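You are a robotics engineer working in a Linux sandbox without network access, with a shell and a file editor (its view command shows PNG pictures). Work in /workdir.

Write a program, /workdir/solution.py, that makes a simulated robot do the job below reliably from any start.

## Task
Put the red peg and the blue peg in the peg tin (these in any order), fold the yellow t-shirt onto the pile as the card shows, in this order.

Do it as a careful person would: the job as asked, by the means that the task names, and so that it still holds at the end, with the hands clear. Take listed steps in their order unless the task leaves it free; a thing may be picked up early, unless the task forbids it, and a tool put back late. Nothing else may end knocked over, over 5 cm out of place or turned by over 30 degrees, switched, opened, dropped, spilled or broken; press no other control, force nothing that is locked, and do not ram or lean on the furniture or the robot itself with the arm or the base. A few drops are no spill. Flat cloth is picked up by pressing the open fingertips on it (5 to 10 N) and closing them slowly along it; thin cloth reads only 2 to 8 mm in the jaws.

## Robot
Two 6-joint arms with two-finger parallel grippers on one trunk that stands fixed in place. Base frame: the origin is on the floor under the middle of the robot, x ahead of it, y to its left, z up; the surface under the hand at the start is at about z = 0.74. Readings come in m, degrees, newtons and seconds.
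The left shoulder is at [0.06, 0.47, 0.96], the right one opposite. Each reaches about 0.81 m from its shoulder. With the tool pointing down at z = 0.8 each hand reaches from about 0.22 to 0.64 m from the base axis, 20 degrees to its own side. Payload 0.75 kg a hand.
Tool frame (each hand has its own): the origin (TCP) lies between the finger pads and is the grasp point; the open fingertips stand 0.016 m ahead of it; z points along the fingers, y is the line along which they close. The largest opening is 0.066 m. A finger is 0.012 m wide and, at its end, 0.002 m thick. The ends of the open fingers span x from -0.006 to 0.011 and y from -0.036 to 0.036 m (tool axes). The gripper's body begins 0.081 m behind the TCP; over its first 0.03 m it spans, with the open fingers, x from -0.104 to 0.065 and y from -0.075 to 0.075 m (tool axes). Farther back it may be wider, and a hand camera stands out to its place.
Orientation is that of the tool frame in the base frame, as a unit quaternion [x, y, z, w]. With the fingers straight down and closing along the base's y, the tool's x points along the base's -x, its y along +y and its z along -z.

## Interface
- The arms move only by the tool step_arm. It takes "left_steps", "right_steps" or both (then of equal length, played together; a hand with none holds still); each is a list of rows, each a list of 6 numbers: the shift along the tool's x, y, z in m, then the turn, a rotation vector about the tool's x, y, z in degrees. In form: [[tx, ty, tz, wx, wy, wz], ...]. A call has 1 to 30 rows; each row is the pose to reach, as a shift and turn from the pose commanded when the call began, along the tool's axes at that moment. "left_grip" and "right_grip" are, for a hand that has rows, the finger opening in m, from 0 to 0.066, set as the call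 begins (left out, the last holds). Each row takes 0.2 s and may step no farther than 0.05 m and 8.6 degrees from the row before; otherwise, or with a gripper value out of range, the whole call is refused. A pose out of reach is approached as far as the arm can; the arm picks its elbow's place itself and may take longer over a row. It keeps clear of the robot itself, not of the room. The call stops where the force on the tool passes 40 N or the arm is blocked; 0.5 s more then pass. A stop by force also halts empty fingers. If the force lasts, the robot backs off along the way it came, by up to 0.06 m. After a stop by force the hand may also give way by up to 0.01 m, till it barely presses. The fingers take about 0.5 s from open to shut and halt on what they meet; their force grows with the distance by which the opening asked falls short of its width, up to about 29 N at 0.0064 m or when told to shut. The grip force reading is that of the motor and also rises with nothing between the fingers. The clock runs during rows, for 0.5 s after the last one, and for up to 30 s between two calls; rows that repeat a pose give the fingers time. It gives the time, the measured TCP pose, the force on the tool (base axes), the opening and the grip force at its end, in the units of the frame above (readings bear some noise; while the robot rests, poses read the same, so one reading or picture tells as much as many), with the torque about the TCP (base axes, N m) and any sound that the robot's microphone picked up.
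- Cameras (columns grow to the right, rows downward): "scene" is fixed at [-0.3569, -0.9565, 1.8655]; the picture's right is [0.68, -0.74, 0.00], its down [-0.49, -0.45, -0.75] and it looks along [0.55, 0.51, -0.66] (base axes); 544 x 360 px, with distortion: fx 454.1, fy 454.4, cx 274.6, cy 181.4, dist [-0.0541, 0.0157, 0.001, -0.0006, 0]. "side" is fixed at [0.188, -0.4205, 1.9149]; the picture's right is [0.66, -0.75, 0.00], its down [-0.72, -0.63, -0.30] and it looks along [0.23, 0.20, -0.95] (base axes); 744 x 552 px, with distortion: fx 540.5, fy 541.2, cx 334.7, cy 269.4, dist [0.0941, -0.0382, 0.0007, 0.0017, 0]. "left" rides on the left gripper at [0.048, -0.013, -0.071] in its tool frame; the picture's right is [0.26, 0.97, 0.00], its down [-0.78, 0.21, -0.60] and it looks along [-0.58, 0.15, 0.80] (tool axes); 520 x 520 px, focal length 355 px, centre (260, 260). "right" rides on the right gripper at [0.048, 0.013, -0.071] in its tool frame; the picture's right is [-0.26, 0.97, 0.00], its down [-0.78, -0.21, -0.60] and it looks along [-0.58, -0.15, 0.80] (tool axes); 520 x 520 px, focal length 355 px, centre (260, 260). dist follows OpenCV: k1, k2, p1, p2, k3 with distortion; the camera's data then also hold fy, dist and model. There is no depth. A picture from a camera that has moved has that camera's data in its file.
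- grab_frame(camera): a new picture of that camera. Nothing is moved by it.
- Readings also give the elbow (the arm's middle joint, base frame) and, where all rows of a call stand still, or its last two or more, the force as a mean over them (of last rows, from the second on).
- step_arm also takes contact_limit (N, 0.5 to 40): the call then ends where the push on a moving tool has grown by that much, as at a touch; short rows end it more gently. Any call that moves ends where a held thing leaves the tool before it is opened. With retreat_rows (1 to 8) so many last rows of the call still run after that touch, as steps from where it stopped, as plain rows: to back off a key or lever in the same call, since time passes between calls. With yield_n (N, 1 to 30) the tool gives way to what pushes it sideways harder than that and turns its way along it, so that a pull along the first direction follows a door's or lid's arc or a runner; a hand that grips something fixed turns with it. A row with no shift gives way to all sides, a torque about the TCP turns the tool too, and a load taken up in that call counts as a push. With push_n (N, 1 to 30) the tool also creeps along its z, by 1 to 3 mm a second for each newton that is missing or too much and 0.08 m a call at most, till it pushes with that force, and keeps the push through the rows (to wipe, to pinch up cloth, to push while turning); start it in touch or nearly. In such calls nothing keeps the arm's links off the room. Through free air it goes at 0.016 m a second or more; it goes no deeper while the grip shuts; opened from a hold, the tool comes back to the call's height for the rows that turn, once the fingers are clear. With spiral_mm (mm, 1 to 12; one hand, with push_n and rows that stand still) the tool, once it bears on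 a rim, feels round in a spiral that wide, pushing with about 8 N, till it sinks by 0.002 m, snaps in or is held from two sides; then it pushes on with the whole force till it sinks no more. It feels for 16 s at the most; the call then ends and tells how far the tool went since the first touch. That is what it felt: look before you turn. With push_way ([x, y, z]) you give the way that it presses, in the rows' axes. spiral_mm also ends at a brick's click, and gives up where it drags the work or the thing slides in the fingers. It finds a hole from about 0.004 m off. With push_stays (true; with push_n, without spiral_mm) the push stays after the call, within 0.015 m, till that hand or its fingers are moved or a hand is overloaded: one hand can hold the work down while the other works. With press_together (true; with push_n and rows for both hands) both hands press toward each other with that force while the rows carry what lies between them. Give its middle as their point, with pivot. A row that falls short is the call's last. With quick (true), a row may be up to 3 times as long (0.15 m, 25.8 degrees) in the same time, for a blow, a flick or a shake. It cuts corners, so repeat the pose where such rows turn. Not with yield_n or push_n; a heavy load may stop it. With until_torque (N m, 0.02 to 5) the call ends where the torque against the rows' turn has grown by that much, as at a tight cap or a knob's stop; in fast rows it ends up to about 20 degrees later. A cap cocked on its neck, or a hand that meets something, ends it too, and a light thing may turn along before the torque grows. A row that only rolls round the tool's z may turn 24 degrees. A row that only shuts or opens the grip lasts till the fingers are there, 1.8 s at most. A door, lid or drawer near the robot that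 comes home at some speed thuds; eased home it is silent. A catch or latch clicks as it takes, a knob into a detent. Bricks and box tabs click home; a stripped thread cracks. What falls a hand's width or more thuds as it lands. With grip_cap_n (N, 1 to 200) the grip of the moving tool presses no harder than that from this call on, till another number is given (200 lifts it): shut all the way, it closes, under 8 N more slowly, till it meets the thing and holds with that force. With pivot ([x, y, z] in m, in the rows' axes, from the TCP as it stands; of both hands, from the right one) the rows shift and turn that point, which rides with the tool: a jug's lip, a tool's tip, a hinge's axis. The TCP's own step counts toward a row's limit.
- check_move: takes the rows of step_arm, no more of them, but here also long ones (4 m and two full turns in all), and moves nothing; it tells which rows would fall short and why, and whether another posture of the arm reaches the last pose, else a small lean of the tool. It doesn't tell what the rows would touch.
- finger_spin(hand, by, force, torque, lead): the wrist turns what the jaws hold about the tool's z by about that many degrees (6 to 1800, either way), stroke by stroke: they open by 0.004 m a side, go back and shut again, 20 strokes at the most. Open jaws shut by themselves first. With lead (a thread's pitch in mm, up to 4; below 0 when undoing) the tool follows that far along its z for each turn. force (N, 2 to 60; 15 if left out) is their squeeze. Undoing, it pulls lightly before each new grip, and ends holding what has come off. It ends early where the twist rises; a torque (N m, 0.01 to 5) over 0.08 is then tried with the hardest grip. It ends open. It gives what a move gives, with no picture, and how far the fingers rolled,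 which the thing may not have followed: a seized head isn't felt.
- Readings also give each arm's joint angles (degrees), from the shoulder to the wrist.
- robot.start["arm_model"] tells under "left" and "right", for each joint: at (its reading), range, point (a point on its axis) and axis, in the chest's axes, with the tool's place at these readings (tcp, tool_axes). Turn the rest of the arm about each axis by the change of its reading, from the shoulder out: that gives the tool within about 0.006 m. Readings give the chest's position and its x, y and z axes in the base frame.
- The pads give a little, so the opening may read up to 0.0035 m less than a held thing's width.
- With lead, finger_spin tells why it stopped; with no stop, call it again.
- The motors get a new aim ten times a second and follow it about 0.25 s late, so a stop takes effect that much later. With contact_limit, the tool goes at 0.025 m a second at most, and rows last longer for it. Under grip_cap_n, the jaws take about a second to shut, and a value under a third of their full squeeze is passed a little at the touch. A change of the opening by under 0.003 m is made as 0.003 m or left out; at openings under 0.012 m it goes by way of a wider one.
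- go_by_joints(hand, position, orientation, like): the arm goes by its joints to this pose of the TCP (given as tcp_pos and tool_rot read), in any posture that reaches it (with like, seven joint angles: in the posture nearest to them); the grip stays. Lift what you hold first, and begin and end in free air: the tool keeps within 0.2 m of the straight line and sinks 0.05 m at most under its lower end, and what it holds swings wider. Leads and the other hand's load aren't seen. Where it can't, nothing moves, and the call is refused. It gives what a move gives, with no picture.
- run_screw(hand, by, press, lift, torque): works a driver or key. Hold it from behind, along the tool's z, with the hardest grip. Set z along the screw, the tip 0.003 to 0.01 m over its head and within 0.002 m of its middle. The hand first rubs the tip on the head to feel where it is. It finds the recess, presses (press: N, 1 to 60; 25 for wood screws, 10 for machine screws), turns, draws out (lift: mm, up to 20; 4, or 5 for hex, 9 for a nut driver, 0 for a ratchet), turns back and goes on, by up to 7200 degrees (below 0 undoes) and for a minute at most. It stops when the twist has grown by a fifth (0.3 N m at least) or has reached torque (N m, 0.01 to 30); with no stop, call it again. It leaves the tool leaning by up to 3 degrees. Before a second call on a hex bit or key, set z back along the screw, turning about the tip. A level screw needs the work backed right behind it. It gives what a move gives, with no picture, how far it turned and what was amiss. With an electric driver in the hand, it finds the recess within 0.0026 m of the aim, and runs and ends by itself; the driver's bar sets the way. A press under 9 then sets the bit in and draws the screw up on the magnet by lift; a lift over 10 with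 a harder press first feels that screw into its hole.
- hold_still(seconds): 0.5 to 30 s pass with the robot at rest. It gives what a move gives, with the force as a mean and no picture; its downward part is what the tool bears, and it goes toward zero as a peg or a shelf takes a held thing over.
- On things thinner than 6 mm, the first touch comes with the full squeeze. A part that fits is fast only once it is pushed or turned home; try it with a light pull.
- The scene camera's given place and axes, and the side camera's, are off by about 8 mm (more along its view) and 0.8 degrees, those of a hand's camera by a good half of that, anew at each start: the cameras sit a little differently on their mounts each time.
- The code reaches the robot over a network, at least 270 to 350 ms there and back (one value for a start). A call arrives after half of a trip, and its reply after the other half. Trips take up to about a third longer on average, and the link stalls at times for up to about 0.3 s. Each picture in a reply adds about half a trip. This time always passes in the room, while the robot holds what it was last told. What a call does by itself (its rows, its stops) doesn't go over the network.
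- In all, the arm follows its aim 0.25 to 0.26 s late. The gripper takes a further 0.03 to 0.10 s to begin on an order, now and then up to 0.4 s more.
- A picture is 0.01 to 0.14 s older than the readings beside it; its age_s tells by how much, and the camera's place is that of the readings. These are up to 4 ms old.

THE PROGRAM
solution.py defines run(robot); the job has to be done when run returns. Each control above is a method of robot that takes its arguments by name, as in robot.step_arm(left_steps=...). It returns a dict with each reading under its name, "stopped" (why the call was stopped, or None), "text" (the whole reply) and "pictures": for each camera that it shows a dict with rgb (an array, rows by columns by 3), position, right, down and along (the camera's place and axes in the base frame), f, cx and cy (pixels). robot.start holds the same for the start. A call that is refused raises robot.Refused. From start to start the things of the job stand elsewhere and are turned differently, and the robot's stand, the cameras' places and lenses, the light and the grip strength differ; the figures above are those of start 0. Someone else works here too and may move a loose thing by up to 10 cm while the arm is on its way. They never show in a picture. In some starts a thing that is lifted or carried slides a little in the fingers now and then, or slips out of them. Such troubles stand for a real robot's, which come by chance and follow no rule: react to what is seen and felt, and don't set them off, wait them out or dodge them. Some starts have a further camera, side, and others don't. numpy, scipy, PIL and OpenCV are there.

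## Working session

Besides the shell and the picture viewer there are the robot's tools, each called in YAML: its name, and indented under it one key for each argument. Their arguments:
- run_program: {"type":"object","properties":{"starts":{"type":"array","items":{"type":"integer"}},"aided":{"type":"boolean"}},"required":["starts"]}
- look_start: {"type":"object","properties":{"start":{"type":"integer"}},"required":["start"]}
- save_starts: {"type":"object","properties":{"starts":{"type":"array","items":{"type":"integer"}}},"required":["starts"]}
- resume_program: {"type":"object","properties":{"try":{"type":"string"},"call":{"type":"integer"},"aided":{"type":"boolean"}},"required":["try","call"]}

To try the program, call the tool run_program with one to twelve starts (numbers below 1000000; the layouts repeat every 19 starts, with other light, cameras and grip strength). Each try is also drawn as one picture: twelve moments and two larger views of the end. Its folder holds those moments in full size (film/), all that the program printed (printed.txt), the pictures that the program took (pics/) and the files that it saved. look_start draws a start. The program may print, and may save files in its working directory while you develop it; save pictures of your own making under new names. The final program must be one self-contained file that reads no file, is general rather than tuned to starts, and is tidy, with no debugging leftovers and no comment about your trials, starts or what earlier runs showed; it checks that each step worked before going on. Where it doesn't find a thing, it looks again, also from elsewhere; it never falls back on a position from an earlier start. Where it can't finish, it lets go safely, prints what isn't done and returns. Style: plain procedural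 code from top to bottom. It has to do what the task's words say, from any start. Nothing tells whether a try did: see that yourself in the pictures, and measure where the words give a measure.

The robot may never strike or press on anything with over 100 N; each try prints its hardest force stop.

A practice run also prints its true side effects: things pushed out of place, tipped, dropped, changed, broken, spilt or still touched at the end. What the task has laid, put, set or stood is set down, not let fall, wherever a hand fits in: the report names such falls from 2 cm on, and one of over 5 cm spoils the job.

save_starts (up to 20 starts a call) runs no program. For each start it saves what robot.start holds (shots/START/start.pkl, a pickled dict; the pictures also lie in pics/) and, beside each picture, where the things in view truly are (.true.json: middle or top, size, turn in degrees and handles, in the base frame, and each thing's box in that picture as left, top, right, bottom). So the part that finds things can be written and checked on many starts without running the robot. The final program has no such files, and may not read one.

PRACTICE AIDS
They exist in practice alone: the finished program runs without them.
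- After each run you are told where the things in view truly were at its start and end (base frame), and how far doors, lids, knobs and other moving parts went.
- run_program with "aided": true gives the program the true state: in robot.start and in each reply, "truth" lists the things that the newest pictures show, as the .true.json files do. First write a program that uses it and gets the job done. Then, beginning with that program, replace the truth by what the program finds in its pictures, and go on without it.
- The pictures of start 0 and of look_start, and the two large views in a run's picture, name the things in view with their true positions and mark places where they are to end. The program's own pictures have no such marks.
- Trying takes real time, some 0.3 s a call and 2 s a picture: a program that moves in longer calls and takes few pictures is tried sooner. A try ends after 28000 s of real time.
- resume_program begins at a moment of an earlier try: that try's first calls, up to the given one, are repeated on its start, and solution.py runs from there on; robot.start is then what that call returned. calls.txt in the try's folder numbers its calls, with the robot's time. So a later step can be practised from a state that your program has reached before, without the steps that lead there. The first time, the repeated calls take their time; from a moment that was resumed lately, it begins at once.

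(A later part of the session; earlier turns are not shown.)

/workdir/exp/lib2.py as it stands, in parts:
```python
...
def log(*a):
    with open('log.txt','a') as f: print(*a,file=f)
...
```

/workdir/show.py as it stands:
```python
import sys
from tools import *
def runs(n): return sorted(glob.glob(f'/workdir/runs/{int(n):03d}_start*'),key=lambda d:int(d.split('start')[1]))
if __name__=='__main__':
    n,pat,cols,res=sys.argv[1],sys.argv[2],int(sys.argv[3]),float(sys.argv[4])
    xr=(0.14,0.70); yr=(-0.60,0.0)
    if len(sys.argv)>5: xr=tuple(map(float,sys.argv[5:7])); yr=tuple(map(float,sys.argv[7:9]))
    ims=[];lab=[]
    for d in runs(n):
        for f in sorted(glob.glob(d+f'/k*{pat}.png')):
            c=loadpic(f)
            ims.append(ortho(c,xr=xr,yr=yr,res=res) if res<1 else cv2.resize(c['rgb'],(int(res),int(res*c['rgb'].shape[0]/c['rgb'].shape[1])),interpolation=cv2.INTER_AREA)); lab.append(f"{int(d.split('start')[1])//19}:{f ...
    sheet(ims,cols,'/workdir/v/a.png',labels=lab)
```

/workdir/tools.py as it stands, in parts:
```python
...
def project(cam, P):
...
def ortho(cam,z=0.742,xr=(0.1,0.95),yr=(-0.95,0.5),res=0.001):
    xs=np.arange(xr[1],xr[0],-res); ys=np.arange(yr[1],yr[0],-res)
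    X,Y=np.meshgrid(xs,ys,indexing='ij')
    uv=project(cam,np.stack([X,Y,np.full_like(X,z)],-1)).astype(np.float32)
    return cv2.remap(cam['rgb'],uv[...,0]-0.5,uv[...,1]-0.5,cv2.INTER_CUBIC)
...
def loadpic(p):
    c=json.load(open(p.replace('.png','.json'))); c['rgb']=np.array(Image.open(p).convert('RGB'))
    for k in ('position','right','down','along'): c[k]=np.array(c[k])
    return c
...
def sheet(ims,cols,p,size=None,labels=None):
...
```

run_program:
  starts: [2,21,40,59,78,97,116,135]
  aided: true

```text
start 2: the program ran to its end; ended at 101 s after 40 calls; force stops 0; side effects: none; picture: runs/007_start2/film.png
truly, at the start (base frame, m): red peg middle [0.291, 0.068, 0.748], turned -33.0 degrees; wash tin top [0.445, 0.12, 0.744], turned -90.0 degrees; blue peg middle [0.454, 0.281, 0.748], turned 5.0 degrees; yellow t-shirt middle [0.481, -0.23, 0.742], its own corners (two of the hem, then the upper outer ends) [[0.259, -0.408, 0.742], [0.241, -0.076, 0.742], [0.583, 0.028, 0.743], [0.609, -0.476, 0.743]], the middle of its top edge [0.684, -0.219, 0.742], 100% lying open; peg tin middle [0.445, 0.12, 0.757], turned -90.0 degrees
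truly, at the end (base frame, m): red peg middle [0.291, 0.068, 0.748], turned -33.0 degrees; wash tin top [0.445, 0.12, 0.744], turned -90.0 degrees; blue peg middle [0.454, 0.281, 0.748], turned 5.0 degrees; yellow t-shirt middle [0.414, -0.642, 0.798], its own corners (two of the hem, then the upper outer ends) [[0.475, -0.553, 0.79], [0.494, -0.7, 0.769], [0.542, -0.713, 0.768], [0.5, -0.632, 0.779]], the middle of its top edge [0.504, -0.628, 0.78], 29% lying open; peg tin middle [0.445, 0.12, 0.757], turned -90.0 degrees; folded blue t-shirt middle [0.379, -0.637, 0.771], turned -93.0 degrees

start 21: the program ran to its end; ended at 107 s after 40 calls; force stops 0; side effects: none; picture: runs/007_start21/film.png
truly, at the start (base frame, m): red peg middle [0.291, 0.068, 0.748], turned -33.0 degrees; wash tin top [0.445, 0.12, 0.744], turned -90.0 degrees; blue peg middle [0.454, 0.281, 0.748], turned 5.0 degrees; yellow t-shirt middle [0.481, -0.229, 0.742], its own corners (two of the hem, then the upper outer ends) [[0.259, -0.408, 0.742], [0.241, -0.075, 0.742], [0.583, 0.029, 0.743], [0.609, -0.476, 0.743]], the middle of its top edge [0.684, -0.219, 0.742], 100% lying open; peg tin middle [0.445, 0.12, 0.757], turned -90.0 degrees
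truly, at the end (base frame, m): red peg middle [0.291, 0.068, 0.748], turned -33.0 degrees; wash tin top [0.445, 0.12, 0.744], turned -90.0 degrees; blue peg middle [0.454, 0.281, 0.748], turned 5.0 degrees; yellow t-shirt middle [0.393, -0.625, 0.796], its own corners (two of the hem, then the upper outer ends) [[0.442, -0.581, 0.803], [0.473, -0.636, 0.805], [0.457, -0.677, 0.783], [0.453, -0.649, 0.792]], the middle of its top edge [0.509, -0.603, 0.797], 24% lying open; peg tin middle [0.445, 0.12, 0.757], turned -90.0 degrees

start 40: the program ran to its end; ended at 114 s after 40 calls; force stops 0; side effects: none; picture: runs/007_start40/film.png
truly, at the start (base frame, m): red peg middle [0.291, 0.068, 0.748], turned -33.0 degrees; wash tin top [0.445, 0.12, 0.744], turned -90.0 degrees; blue peg middle [0.454, 0.281, 0.748], turned 5.0 degrees; yellow t-shirt middle [0.481, -0.229, 0.742], its own corners (two of the hem, then the upper outer ends) [[0.259, -0.408, 0.742], [0.241, -0.075, 0.742], [0.583, 0.029, 0.743], [0.609, -0.476, 0.743]], the middle of its top edge [0.684, -0.219, 0.742], 100% lying open; peg tin middle [0.445, 0.12, 0.757], turned -90.0 degrees
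truly, at the end (base frame, m): red peg middle [0.291, 0.068, 0.748], turned -33.0 degrees; wash tin top [0.445, 0.12, 0.744], turned -90.0 degrees; blue peg middle [0.454, 0.281, 0.748], turned 5.0 degrees; yellow t-shirt middle [0.433, -0.644, 0.797], its own corners (two of the hem, then the upper outer ends) [[0.512, -0.601, 0.767], [0.5, -0.724, 0.742], [0.518, -0.713, 0.741], [0.51, -0.627, 0.774]], the middle of its top edge [0.515, -0.57, 0.793], 25% lying open; peg tin middle [0.445, 0.12, 0.757], turned -90.0 degrees; folded blue t-shirt middle [0.379, -0.636, 0.771], turned -93.0 degrees

start 59: the program ran to its end; ended at 116 s after 40 calls; force stops 0; side effects: none; picture: runs/007_start59/film.png
truly, at the start (base frame, m): red peg middle [0.291, 0.068, 0.748], turned -33.0 degrees; wash tin top [0.445, 0.12, 0.744], turned -90.0 degrees; blue peg middle [0.454, 0.281, 0.748], turned 5.0 degrees; yellow t-shirt middle [0.481, -0.229, 0.742], its own corners (two of the hem, then the upper outer ends) [[0.259, -0.408, 0.742], [0.241, -0.075, 0.742], [0.583, 0.029, 0.743], [0.609, -0.476, 0.743]], the middle of its top edge [0.684, -0.219, 0.742], 100% lying open; peg tin middle [0.445, 0.12, 0.757], turned -90.0 degrees
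truly, at the end (base frame, m): red peg middle [0.291, 0.068, 0.748], turned -33.0 degrees; wash tin top [0.445, 0.12, 0.744], turned -90.0 degrees; blue peg middle [0.454, 0.281, 0.748], turned 5.0 degrees; yellow t-shirt middle [0.413, -0.642, 0.797], its own corners (two of the hem, then the upper outer ends) [[0.482, -0.595, 0.792], [0.484, -0.717, 0.75], [0.506, -0.699, 0.742], [0.486, -0.666, 0.789]], the middle of its top edge [0.499, -0.612, 0.783], 26% lying open; peg tin middle [0.445, 0.12, 0.757], turned -90.0 degrees; folded blue t-shirt middle [0.379, -0.636, 0.771], turned -93.0 degrees

start 78: the program ran to its end; ended at 144 s after 54 calls; force stops 1, the hardest at 46 N; side effects: none; picture: runs/007_start78/film.png
truly, at the start (base frame, m): red peg middle [0.291, 0.068, 0.748], turned -33.0 degrees; wash tin top [0.445, 0.12, 0.744], turned -90.0 degrees; blue peg middle [0.454, 0.281, 0.748], turned 5.0 degrees; yellow t-shirt middle [0.481, -0.23, 0.742], its own corners (two of the hem, then the upper outer ends) [[0.259, -0.408, 0.742], [0.241, -0.076, 0.742], [0.583, 0.028, 0.743], [0.609, -0.476, 0.743]], the middle of its top edge [0.684, -0.219, 0.742], 100% lying open; peg tin middle [0.445, 0.12, 0.757], turned -90.0 degrees
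truly, at the end (base frame, m): red peg middle [0.291, 0.068, 0.748], turned -33.0 degrees; wash tin top [0.445, 0.12, 0.744], turned -90.0 degrees; blue peg middle [0.454, 0.281, 0.748], turned 5.0 degrees; yellow t-shirt middle [0.385, -0.64, 0.798], its own corners (two of the hem, then the upper outer ends) [[0.47, -0.599, 0.831], [0.479, -0.645, 0.815], [0.434, -0.641, 0.786], [0.426, -0.646, 0.797]], the middle of its top edge [0.492, -0.631, 0.807], 23% lying open; peg tin middle [0.445, 0.12, 0.757], turned -90.0 degrees; folded blue t-shirt middle [0.379, -0.637, 0.771], turned -93.0 degrees

start 97: the program ran to its end; ended at 110 s after 39 calls; force stops 0; side effects: none; picture: runs/007_start97/film.png
truly, at the start (base frame, m): red peg middle [0.291, 0.068, 0.748], turned -33.0 degrees; wash tin top [0.445, 0.12, 0.744], turned -90.0 degrees; blue peg middle [0.454, 0.281, 0.748], turned 5.0 degrees; yellow t-shirt middle [0.481, -0.23, 0.742], its own corners (two of the hem, then the upper outer ends) [[0.259, -0.408, 0.742], [0.241, -0.076, 0.742], [0.583, 0.028, 0.743], [0.609, -0.476, 0.743]], the middle of its top edge [0.684, -0.219, 0.742], 100% lying open; peg tin middle [0.445, 0.12, 0.757], turned -90.0 degrees
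truly, at the end (base frame, m): red peg middle [0.291, 0.068, 0.748], turned -33.0 degrees; wash tin top [0.445, 0.12, 0.744], turned -90.0 degrees; blue peg middle [0.454, 0.281, 0.748], turned 5.0 degrees; yellow t-shirt middle [0.42, -0.651, 0.796], its own corners (two of the hem, then the upper outer ends) [[0.458, -0.59, 0.783], [0.475, -0.67, 0.786], [0.485, -0.738, 0.741], [0.506, -0.654, 0.762]], the middle of its top edge [0.519, -0.637, 0.768], 24% lying open; peg tin middle [0.445, 0.12, 0.757], turned -90.0 degrees

start 116: the program ran to its end; ended at 107 s after 40 calls; force stops 0; side effects: none; picture: runs/007_start116/film.png
truly, at the start (base frame, m): red peg middle [0.291, 0.068, 0.748], turned -33.0 degrees; wash tin top [0.445, 0.12, 0.744], turned -90.0 degrees; blue peg middle [0.454, 0.281, 0.748], turned 5.0 degrees; yellow t-shirt middle [0.481, -0.23, 0.742], its own corners (two of the hem, then the upper outer ends) [[0.259, -0.408, 0.742], [0.241, -0.076, 0.742], [0.583, 0.028, 0.743], [0.609, -0.476, 0.743]], the middle of its top edge [0.684, -0.219, 0.742], 100% lying open; peg tin middle [0.445, 0.12, 0.757], turned -90.0 degrees
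truly, at the end (base frame, m): red peg middle [0.291, 0.068, 0.748], turned -33.0 degrees; wash tin top [0.445, 0.12, 0.744], turned -90.0 degrees; blue peg middle [0.454, 0.281, 0.748], turned 5.0 degrees; yellow t-shirt middle [0.41, -0.633, 0.792], its own corners (two of the hem, then the upper outer ends) [[0.379, -0.586, 0.814], [0.415, -0.628, 0.802], [0.511, -0.602, 0.763], [0.501, -0.692, 0.786]], the middle of its top edge [0.544, -0.608, 0.756], 27% lying open; peg tin middle [0.445, 0.12, 0.757], turned -90.0 degrees

start 135: the program ran to its end; ended at 101 s after 40 calls; force stops 0; side effects: none; picture: runs/007_start135/film.png
truly, at the start (base frame, m): red peg middle [0.291, 0.068, 0.748], turned -33.0 degrees; wash tin top [0.445, 0.12, 0.744], turned -90.0 degrees; blue peg middle [0.454, 0.281, 0.748], turned 5.0 degrees; yellow t-shirt middle [0.481, -0.23, 0.742], its own corners (two of the hem, then the upper outer ends) [[0.259, -0.408, 0.742], [0.241, -0.076, 0.742], [0.583, 0.028, 0.743], [0.609, -0.476, 0.743]], the middle of its top edge [0.684, -0.219, 0.742], 100% lying open; peg tin middle [0.445, 0.12, 0.757], turned -90.0 degrees
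truly, at the end (base frame, m): red peg middle [0.291, 0.068, 0.748], turned -33.0 degrees; wash tin top [0.445, 0.12, 0.744], turned -90.0 degrees; blue peg middle [0.454, 0.281, 0.748], turned 5.0 degrees; yellow t-shirt middle [0.406, -0.634, 0.795], its own corners (two of the hem, then the upper outer ends) [[0.431, -0.553, 0.789], [0.488, -0.704, 0.78], [0.493, -0.722, 0.742], [0.473, -0.686, 0.794]], the middle of its top edge [0.505, -0.611, 0.769], 27% lying open; peg tin middle [0.445, 0.12, 0.757], turned -90.0 degrees
```

```bash
cd /workdir; python3 - <<'EOF'
from show import *
ims=[];lab=[]
for d in runs(7):
    V=int(d.split('start')[1])//19
    for f in sorted(glob.glob(d+'/k*_[ah]_side.png')): ims.append(ortho(loadpic(f),xr=(0.22,0.72),yr=(-0.42,0.0),res=0.0018)); lab.append(V)
    f=glob.glob(d+'/k*_z_side.png')
    ims.append(ortho(loadpic(f[0]),z=0.79,xr=(0.16,0.60),yr=(-0.82,-0.45),res=0.0018*.88) if f else ims[-1]*0); lab.append(V)
    print(V,[l.split('gap=')[1][:6] for l in open(d+'/log.txt') if l.startswith('pinch')],[l[:200] for l in open(d+'/log.txt') if 'STOP' in l or 'NO R' in l])
sheet(ims,8,'v/a.png',labels=lab)
EOF
```

```text
0 ['0.0037', '0.0031', '0.0024', '0.0034'] ["STOP t=60.0/230 p=[ 0.6458 -0.2365  0.7895] p-c=[-19.1   2.9  -4.3] F=[-4.7, -2.8, 1.7] gap=0.0201 gf=0.1  ['right hand out of reach, approached as far as the arm can: row 3 (row 3: joint 2 at its end", "STOP t=61.3/232 p=[ 0.6459 -0.2369  0.8349] p-c=[ 395.9  543.1 -145.1] F=[-4.5, -2.4, 1.4] gap=0.0201 gf=0.1  ['right hand out of reach, approached as far as the arm can: row 2 (row 2: joint 2 at its ", "STOP t=95.5/447 p=[ 0.247  -0.6275  0.8114] p-c=[18.1  1.6 -4.9] F=[-3.3, 4.2, 3.2] gap=0.0224 gf=0.1 stopped in row 6 (right hand): the arm was blocked (arm near the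 robot's body); the commanded pose"]
1 ['0.0041', '0.003 ', '0.0 gf', '0.0081'] ['STOP t=46.7/155 p=[ 0.2327 -0.2344  0.7631] p-c=[-21.9  -0.   15.1] F=[-2.1, -3.7, 4.0] gap=0.04 gf=0.1  ["right hand out of reach, approached as far as the arm can: row 2 (row 2: the arm would meet t', "STOP t=57.7/175 p=[ 0.6254 -0.2387  0.7863] p-c=[-22.2   8.8  -7.7] F=[-16.4, -5.4, 1.8] gap=0.02 gf=0.0  ['right hand out of reach, approached as far as the arm can: row 2 (row 2: joint 2 at its end "]
2 ['0.0035', '0.0032', '0.0024', '0.0022'] ["STOP t=67.4/291 p=[ 0.6527 -0.226   0.7885] p-c=[-18.4   2.6  -5.2] F=[-16.4, -6.7, 2.4] gap=0.0203 gf=0.1  ['right hand out of reach, approached as far as the arm can: row 3 (row 3: joint 2 at its en", "STOP t=108.9/506 p=[ 0.2473 -0.6277  0.8109] p-c=[18.4  1.4 -5.4] F=[-3.4, 2.9, 3.2] gap=0.0218 gf=0.0 stopped in row 6 (right hand): the arm was blocked (arm near the robot's body); the commanded pos"]
3 ['0.0034', '0.0031', '0.0031', '0.0028'] ["STOP t=69.2/299 p=[ 0.6633 -0.2308  0.7909] p-c=[-11.    4.   -2.6] F=[-16.5, -6.9, 1.5] gap=0.0198 gf=0.0  ['right hand out of reach, approached as far as the arm can: row 4 (row 4: joint 2 at its en"]
4 ['0.0021', '0.0024', '0.0032', '0.0021', '0.0 gf', '0.0042'] ['STOP t=5.1/13 p=[ 0.289  -0.3966  0.7574] p-c=[  7.  -12.9   9.6] F=[1.4, 1.2, 7.7] gap=0.0399 gf=0.3 stopped in row 7 (right hand): the force on the tool passed its limit at 46 N (the readings are fr', 'STOP t=82.7/287 p=[ 0.2344 -0.2632  0.7637] p-c=[-19.5  -9.2  15.7] F=[-3.1, -4.3, 4.1] gap=0.0399 gf=0.0  ["right hand out of reach, approached as far as the arm can: row 2 (row 2: the arm would meet', "STOP t=94.4/305 p=[ 0.6324 -0.2299  0.7861] p-c=[-14.4   5.   -7.8] F=[-15.9, -6.9, 1.5] gap=0.0199 gf=0.0  ['right hand out of reach, approached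 as far as the arm can: row 3 (row 3: joint 2 at its en", "STOP t=139.2/532 p=[ 0.2498 -0.6275  0.8087] p-c=[20.9  1.6 -7.6] F=[-2.6, 2.0, 1.5] gap=0.022 gf=0.0 stopped in row 6 (right hand): the arm was blocked (arm near the robot's body); the commanded pose"]
5 ['0.0032', '0.0032', '0.0016', '0.0025'] ["STOP t=64.6/280 p=[ 0.659  -0.2471  0.7896] p-c=[-16.1   3.   -4.1] F=[-15.6, -5.9, 1.6] gap=0.0194 gf=0.0  ['right hand out of reach, approached as far as the arm can: row 3 (row 3: joint 2 at its en"]
6 ['0.0038', '0.0032', '0.0 gf', '0.0085'] ["STOP t=46.5/179 p=[ 0.2118 -0.3347  0.838 ] p-c=[   7.8 -105.1   70. ] F=[4.8, 4.7, -4.1] gap=0.0401 gf=0.1 stopped in row 15 (right hand): the arm was blocked (arm near the robot's body); the command", 'STOP t=48.2/180 p=[ 0.2081 -0.3189  0.828 ] p-c=[   9.6 -163.    80. ] F=[-4.4, -5.4, 0.9] gap=0.0401 gf=0.2  ["right hand out of reach, approached as far as the arm can: row 4 (row 4: the arm would m', 'STOP t=101.5/436 p=[ 0.2638 -0.6268  0.81  ] p-c=[34.9  2.3 -6.3] F=[2.4, -4.2, -4.8] gap=0.022 gf=0.1  ["right hand out of reach, approached as far as the arm can: row 3 (row 3: the arm would meet th']
7 ['0.0038', '0.003 ', '0.0019', '0.0042'] ["STOP t=11.9/43 p=[ 0.5809 -0.1663  0.8046] p-c=[15.3 44.8 31.6] F=[-9.7, -5.6, 1.3] gap=0.0034 gf=31.2  ['right hand out of reach, approached as far as the arm can: row 18 (row 18: joint 2 at its end ", "STOP t=14.0/55 p=[ 0.5778 -0.1635  0.7977] p-c=[ -1.5 -27.2 -10.9] F=[-7.2, -4.3, -1.6] gap=0.0194 gf=0.0  ['right hand out of reach, approached as far as the arm can: row 3 (row 3: joint 2 at its end", "STOP t=15.3/57 p=[ 0.5769 -0.1638  0.8416] p-c=[ 326.9  616.2 -138.4] F=[-1.6, -1.3, -0.4] gap=0.0194 gf=0.0  ['right hand out of reach, approached as far as the arm can: row 2 (row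 2: joint 2 at its ", "STOP t=54.9/248 p=[ 0.6584 -0.2359  0.7953] p-c=[-10.7   5.1   1.6] F=[-16.3, -7.2, 0.5] gap=0.0198 gf=0.1  ['right hand out of reach, approached as far as the arm can: row 4 (row 4: joint 2 at its en"]
```

View /workdir/v/a.png

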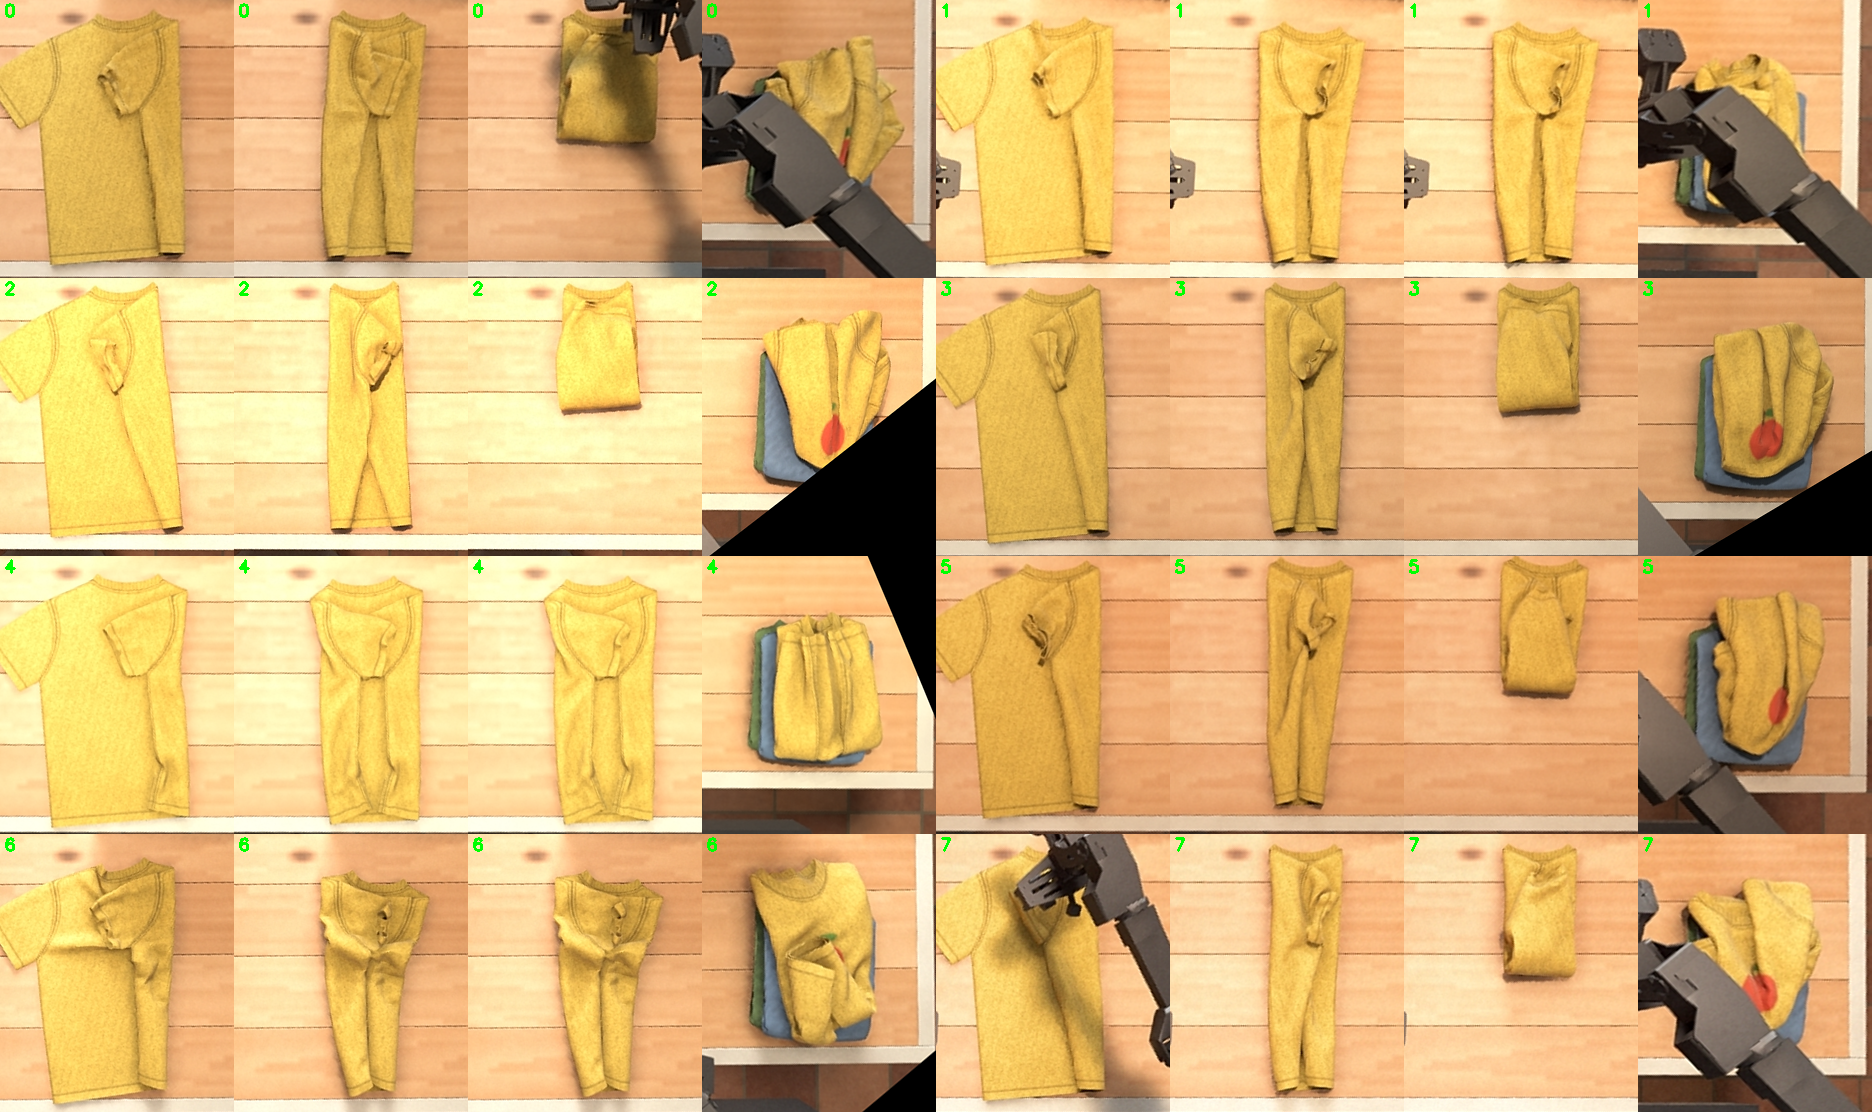

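```bash
cd /workdir
python3 - <<'EOF'
from show import *
ims=[];lab=[]
for s in (2,59,78):
    d=f'runs/007_start{s}'
    for t in ('foldpinch_right','hang_scene','spun_scene','lay_scene','z_scene'):
        c=loadpic(glob.glob(d+f'/k*_{t}.png')[0])
        if 'right' in t: im=c['rgb']
        else:
            P={'hang_scene':(0.52,-0.23,0.9),'spun_scene':(0.47,-0.5,0.93),'lay_scene':(0.5,-0.64,0.87),'z_scene':(0.4,-0.64,0.8)}[t]
            x,y=project(c,P); r=int(0.2*c['f']/np.linalg.norm(c['position']-P))
            im=cv2.getRectSubPix(c['rgb'],(2*r,2*r),(float(x),float(y)))
        ims.append(cv2.resize(im,(330,330),interpolation=cv2.INTER_CUBIC)); lab.append(f'{s} {t}')
sheet(ims,5,'v/a.png',labels=lab)
EOF
```

```text
(no output)
```

View /workdir/v/a.png

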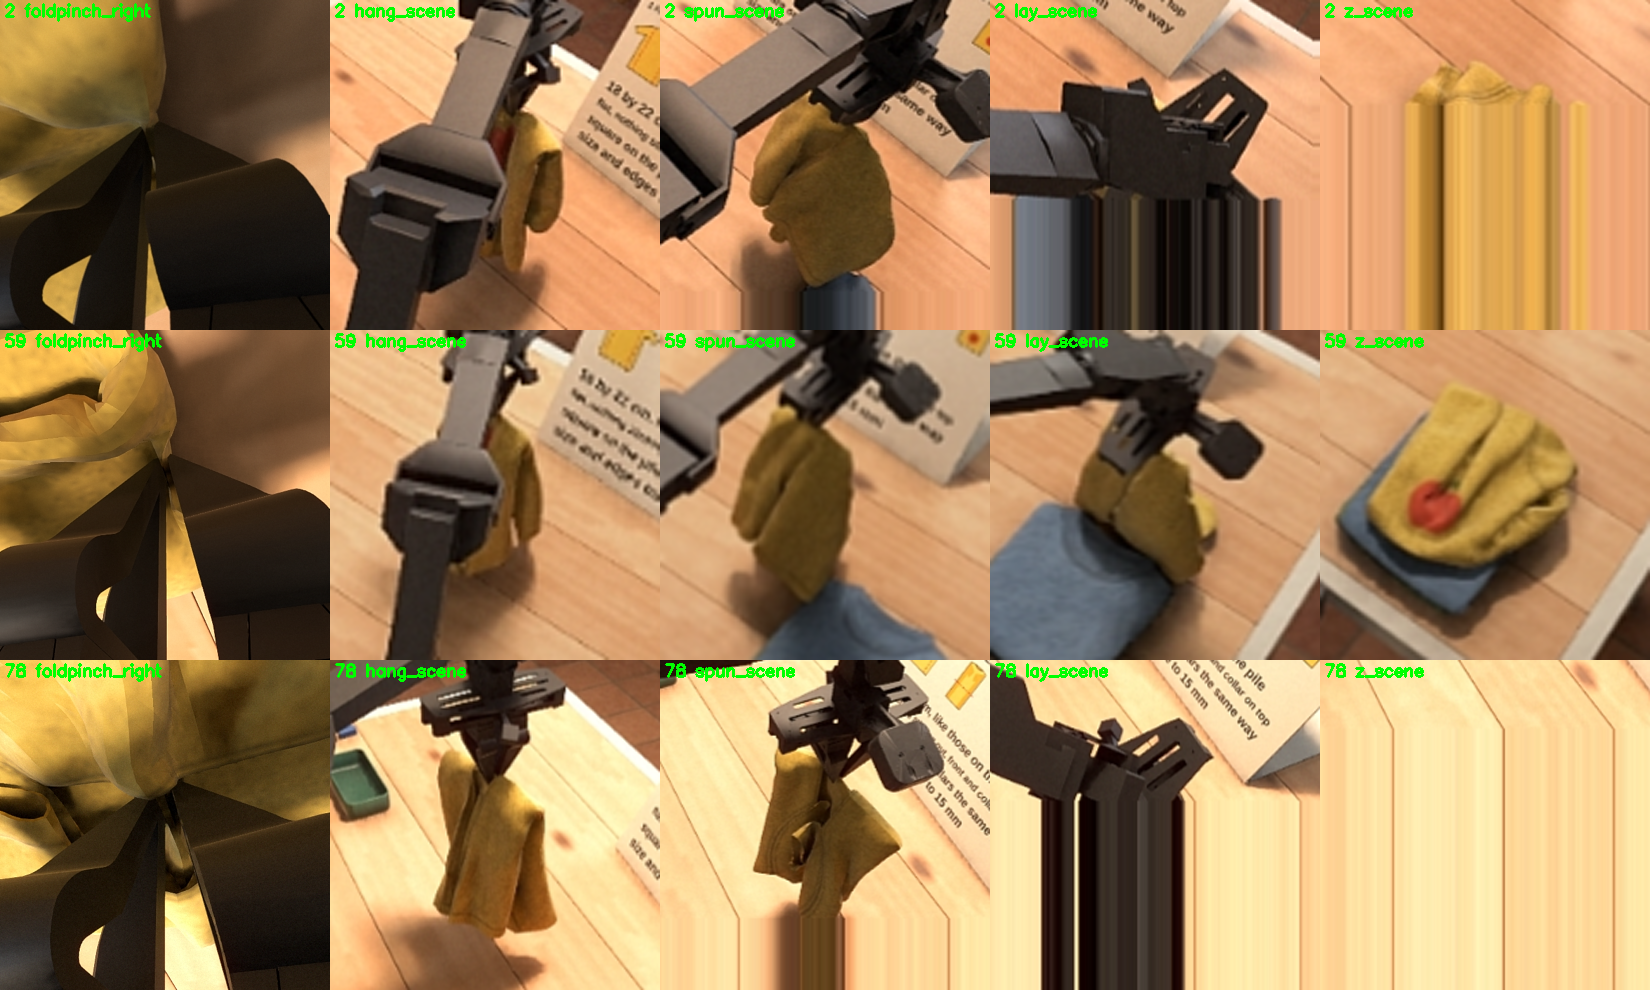

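```bash
cd /workdir; ls; cat exp/lib2.py; cat exp/steps3.py
```

```text
exp
pics
runs
shots
show.py
solution.py
start0
tools.py
v
import numpy as np, cv2, time, os, re, json
from scipy.spatial.transform import Rotation as Rot
np.set_printoptions(precision=4, suppress=True, linewidth=160)
S = {}
def log(*a):
    with open('log.txt','a') as f: print(*a,file=f)
def tool_rot(heading, tilt=0.0, roll=0.0):
    return Rot.from_euler('ZY',[heading,-tilt],degrees=True).as_matrix() @ np.diag([-1.,1,-1]) @ Rot.from_euler('z',roll,degrees=True).as_matrix()
def measured(hand):
    r=S['last']; return np.array(r[hand+'_tcp_pos']), Rot.from_quat(r[hand+'_tool_rot']).as_matrix()
def init(robot):
    S['robot']=robot; S['last']=robot.start; S['t0']=time.time()
    for h in ('left','right'): S[h]=measured(h)
def show(tag='',hand='right'):
    r=S['last']; p,R=measured(hand); c,C=S[hand]
    log(f"{tag} t={r['time']:.1f}/{time.time()-S['t0']:.0f} p={p} p-c={((p-c)*1000).round(1)} F={r[hand+'_force']} gap={r[hand+'_finger_gap']} gf={r[hand+'_gripper_force']} {r['stopped'] or ''}", [l for l in r['text'].split('\n') if 'reach' in l or 'sound' in l or 'heard' in l] or '')
def move(poses, step=0.04, turn=8.0, grip=None, hold=0, hand='right', **kw):
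    p0,R0=S[hand]; rows=[]
    for p,R in poses:
        p=np.array(p,float); R=R0 if R is None else R
        w=Rot.from_matrix(R0.T@R).as_rotvec()
        n=max(1,int(np.ceil(max(np.linalg.norm(p-p0)/step,np.degrees(np.linalg.norm(w))/turn)-1e-6)))
        for k in range(1,n+1): rows.append((p0+(p-p0)*k/n,R0@Rot.from_rotvec(w*k/n).as_matrix()))
        p0,R0=p,R
    if not rows: rows=[S[hand]]
    rows+= [rows[-1]]*hold
    while rows:
        part,rows=rows[:30],rows[30:]
        c,C=S[hand]
        a={hand+'_steps':[[*map(float,C.T@(p-c)),*map(float,np.degrees(Rot.from_matrix(C.T@R).as_rotvec()))] for p,R in part]}
        if grip is not None: a[hand+'_grip']=grip
        S['last']=S['robot'].step_arm(**a,**kw)
        S[hand]=part[-1]
        if S['last']['stopped'] or 'out of reach' in S['last']['text']:
            show('STOP',hand); S[hand]=measured(hand); break
    return S['last']
def grab(cam,tag=None):
    r=S['robot'].grab_frame(camera=cam); c=r['pictures'][cam]
    if 'truth' in r: S['truth']=r['truth']
    if tag:
        S['n']=S.get('n',0)+1; n=f"k{S['n']:02d}_{tag}_{cam}"
        cv2.imwrite(n+'.png',c['rgb'][...,::-1]); json.dump({k:(v.tolist() if hasattr(v,'tolist') else v) for k,v in c.items() if k!='rgb'},open(n+'.json','w'))
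    return c
SH={'left':np.array([0.06,0.47,0.96]),'right':np.array([0.06,-0.47,0.96])}
def joints(hand,p,R):
    a,b=0.3059,0.3
    w=np.array(p)-0.2*R[:,2]-SH[hand]; r=np.hypot(w[0],w[1]); d=np.hypot(r,w[2])
    c=(d*d-a*a-b*b)/(2*a*b)
    if abs(c)>1: return None
    be=np.arccos(c); up=np.arctan2(r,w[2])-np.arctan2(b*np.sin(be),a+b*np.cos(be))
    f=np.array([w[0]/r*np.sin(up+be),w[1]/r*np.sin(up+be),np.cos(up+be)])
    return np.degrees([np.arctan2(w[1],w[0]),up,be,np.arccos(f@R[:,2])])+[0,-11.31,11.31,0]
def reach(hand,p,R):
    q=joints(hand,p,R); return q is not None and q[1]<69 and q[2]>16 and q[3]<124
def thing(name):
    T=S.get('truth') or S['robot'].start['truth']
    if isinstance(T,dict): T=T['things']
    return [t for t in T if t['name']==name][0]
def frame():
    c=np.array(thing('yellow t-shirt')['own_corners']); o=(c[0]+c[1])[:2]/2; v=(c[1]-c[0])[:2]; v/=np.linalg.norm(v)
    S['o'],S['u'],S['v']=o,np.array([v[1],-v[0]]),v
def W(u,v,z=None):
    p=S['o']+u*S['u']+v*S['v']; return p if z is None else np.array([*p,z])
def L(p): d=np.array(p)[:2]-S['o']; return np.array([d@S['u'],d@S['v']])
def marks():
    t=thing('yellow t-shirt'); m=[L(c) for c in t['own_corners']]+[L(t['neck'])]
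    log('  marks ER,EL,BL,BR,neck',(np.array(m)*1000).round().astype(int).tolist(),t['top_z']); return m
TZ=0.74
def tcp(tip,R): return np.array(tip)-0.016*R[:,2]

TEMPL=np.array([[0,-0.1662],[0,0.1662],[0.3465,0.2523],[0.3465,-0.2523],[0.4346,0]])
def refit(idx):
    t=thing('yellow t-shirt'); P=np.array([c[:2] for c in t['own_corners']]+[t['neck'][:2]])[idx]; Q=TEMPL[idx]
    a=(P-P.mean(0))@[1,1j]; b=(Q-Q.mean(0))@[1,1j]; r=(a*b.conj()).sum(); r/=abs(r)
    S['u']=np.array([r.real,r.imag]); S['v']=np.array([-r.imag,r.real]); S['o']=P.mean(0)-Q.mean(0)[0]*S['u']-Q.mean(0)[1]*S['v']
    log('  frame',S['o'],np.degrees(np.angle(r)).round(1))
def yaw(): return np.degrees(np.arctan2(S['u'][1],S['u'][0]))
def lean(p,heading,least=0,roll=0):
    for t in range(least,56,3):
        R=tool_rot(heading,t,roll)
        if reach('right',tcp(p,R)+[0,0,-0.01],R) and reach('right',tcp(p,R)+0.012*R[:,2],R): return R
    log('NO REACH',p,heading); return R
def D(d): return np.array([*(d[0]*S['u']+d[1]*S['v']),0])
def land(p,R,w,depth=0.008,then=(),z=0.05):
    p=np.array(p); up=np.array([0,0,1.])
    cur=S['right']
    pre=[(cur[0]+[0,0,0.04],cur[1])] if cur[0][2]<0.80 else []
    move(pre+[(tcp(p+up*z,R),R),(tcp(p+up*0.02,R),R),(tcp(p+up*0.012,R),R)],grip=w); show('near')
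    e=tcp(p,R)-measured('right')[0]; e[2]=0
    c=tcp(p-up*depth,R)+0.7*e
    move([(c,R),(c,R)]+[(c+d,R) for d in then],step=0.007,hold=1); show('press')
def park(tag,look=False):
    p,R=S['right']
    move([(p+[0,0,0.06],R),((0.25,-0.78,0.98),tool_rot(-40))],step=0.048,turn=8.5); show('park')
    grab('side',tag); return marks()
def variant():
    m=re.search(r'start(\d+)',os.getcwd())
    return int(m.group(1))//19 if m else None
def slerp(R0,R1,s): return R0@Rot.from_rotvec(Rot.from_matrix(R0.T@R1).as_rotvec()*s).as_matrix()
F=0.09
def arc(a,b,R,R1,h,z0=0.008,z1=0.016,n=8):
    pts=[]
    for q in np.linspace(0,1,n+1)[1:]:
        s=(1-np.cos(np.pi*q))/2; Rt=slerp(R,R1,s)
        pts.append((tcp(W(*(a+(b-a)*s),TZ+z0+h*np.sin(np.pi*q)+(z1-z0)*s),Rt),Rt))
    return pts
def side(sg,w=0.04,e=0.025,t=0.55,k=0.4,brush=0.03,short=0.015,over=(0,0),idx=None):
    C=np.array([0.255,0.205*sg]); B=np.array([0.3465,0.2523*sg]); al=(B-C)/np.linalg.norm(B-C); n=np.array([al[1]*sg,-al[0]*sg])
    inner=C+(B-C)*t+n*e; hd=sg*27.3; g=inner.copy()
    if idx is not None: g=g+idx-B
    mid=g-n*w/2; R=lean(W(*mid,TZ),hd+yaw())
    land(W(*mid,TZ),R,w,then=[D(n)*w/2]); move([],hold=3,grip=0.0); show('pinch')
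    d=abs(inner[1])-F; b=np.array([inner[0],sg*(F-d+short)]); o=b+[over[0],-sg*over[1]]
    R1=lean(W(*(b+[over[0],0]),TZ+0.02),-hd+yaw())
    pts=arc(g,o,R,R1,k*d,z1=0.024)
    if over[1]>0: pts+=arc(o,b+[0,sg*0.02],R1,R1,0.015,z0=0.024,z1=0.03,n=3)
    pts+=[(tcp(W(*b,TZ+0.017),R1),R1)]
    move(pts,step=0.02); show('carried')
    move([(S['right'][0],R1),(S['right'][0]+D([0,-sg*brush])+[0,0,0.004],R1)],step=0.01,grip=0.02); show('open')
def corner(sg,w=0.04,e=0.025):
    inner=np.array([0.025,sg*(0.166-e)]); n=np.array([0,-sg]); R=tool_rot(yaw(),-8)
    land(W(*(inner-n*w/2),TZ),R,w,then=[D(n)*w/2]); move([],hold=3,grip=0.0); show('pinch')
    b=np.array([0.03,sg*(2*F-abs(inner[1]))])
    move(arc(inner,b,R,R,0.025,n=6),step=0.02)
    move([(S['right'][0],R),(S['right'][0]+D([0,-sg*0.03])+[0,0,0.004],R)],step=0.01,grip=0.02); show('open')
def strip():
    t=thing('yellow t-shirt'); c=np.array(t['own_corners']); nk=np.array(t['neck'][:2]); h=(c[0]+c[1])[:2]/2
    u=(nk-h)/np.linalg.norm(nk-h); S['u']=u; S['v']=np.array([-u[1],u[0]]); S['o']=nk-0.4346*u
def hemup(k=0.5,w=0.04,e=0.025,end=0.395):
    inner=np.array([e,0]); R=tool_rot(yaw(),0,-90)
    land(W(e-w/2,0,TZ),R,w,then=[D([w/2,0])]); move([],hold=3,grip=0.0); show('pinch'); grab('right','hempinch')
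    b=np.array([end,0]); R1=lean(W(*b,TZ+0.03),yaw(),roll=-90)
    move(arc(inner,b,R,R1,k*0.19,z1=0.03,n=10),step=0.022); show('carried'); grab('side','hemheld')
    move([(S['right'][0],R1),(S['right'][0]+D([0.025,0])+[0,0,0.008],R1)],step=0.01,grip=0.02); show('open')
def turn(fold,pile,w=0.05,e=0.03,tilt=40,far=0.2):
    R=tool_rot(yaw(),0,-90)
    land(W(fold+e-w/2,0,TZ),R,w,depth=0.006,then=[D([w/2,0])*0.5]); move([],hold=3,grip=0.0); show('pinch'); grab('right','foldpinch')
    a=fold+e-w/4; Ru=lean(W(a+0.05,0,TZ+0.24),yaw(),roll=-90)
    move([(tcp(W(a+0.01,0,TZ+0.04),R),R),(tcp(W(a+0.06,0,TZ+0.15),Ru),Ru),(tcp(W(a+0.05,0,TZ+0.27),Ru),Ru)],step=0.02); show('lifted'); grab('scene','hang')
    c=np.array(pile[:2]); hd=pile[2]; d=np.array([np.cos(np.radians(hd)),np.sin(np.radians(hd))])
    P=lambda s,z: np.array([*(c+d*s),z])
    m=np.array([0.45,-0.47,TZ+0.30]); y0=yaw()
    move([(m,tool_rot(y0+45,0,0)),(m,tool_rot(hd-45,0,0)),(m+[0.02,-0.03,0],tool_rot(hd,0,90))],step=0.025,turn=7); show('spun'); grab('scene','spun')
    R=tool_rot(hd,tilt,90); top=0.782
    move([(tcp(P(far,top+0.25),R),R),(tcp(P(far,top+0.19),R),R),(tcp(P(far-0.09,top+0.18),R),R)],step=0.02); grab('scene','lay')
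    move([(tcp(P(-0.02,top+0.06),R),R),(tcp(P(-0.07,top+0.025),R),R),(tcp(P(-0.095,top+0.018),R),R)],step=0.015); show('laid'); grab('side','laid')
    move([(S['right'][0],R),(tcp(P(-0.14,top+0.022),R),R)],step=0.01,grip=0.022); show('open')
def away(tag):
    p,R=S['right']
    move([(p+[0,0,0.08],R),((0.33,-0.25,1.0),tool_rot(0))],step=0.048,turn=8.5); grab('side',tag); grab('scene',tag); marks()
```

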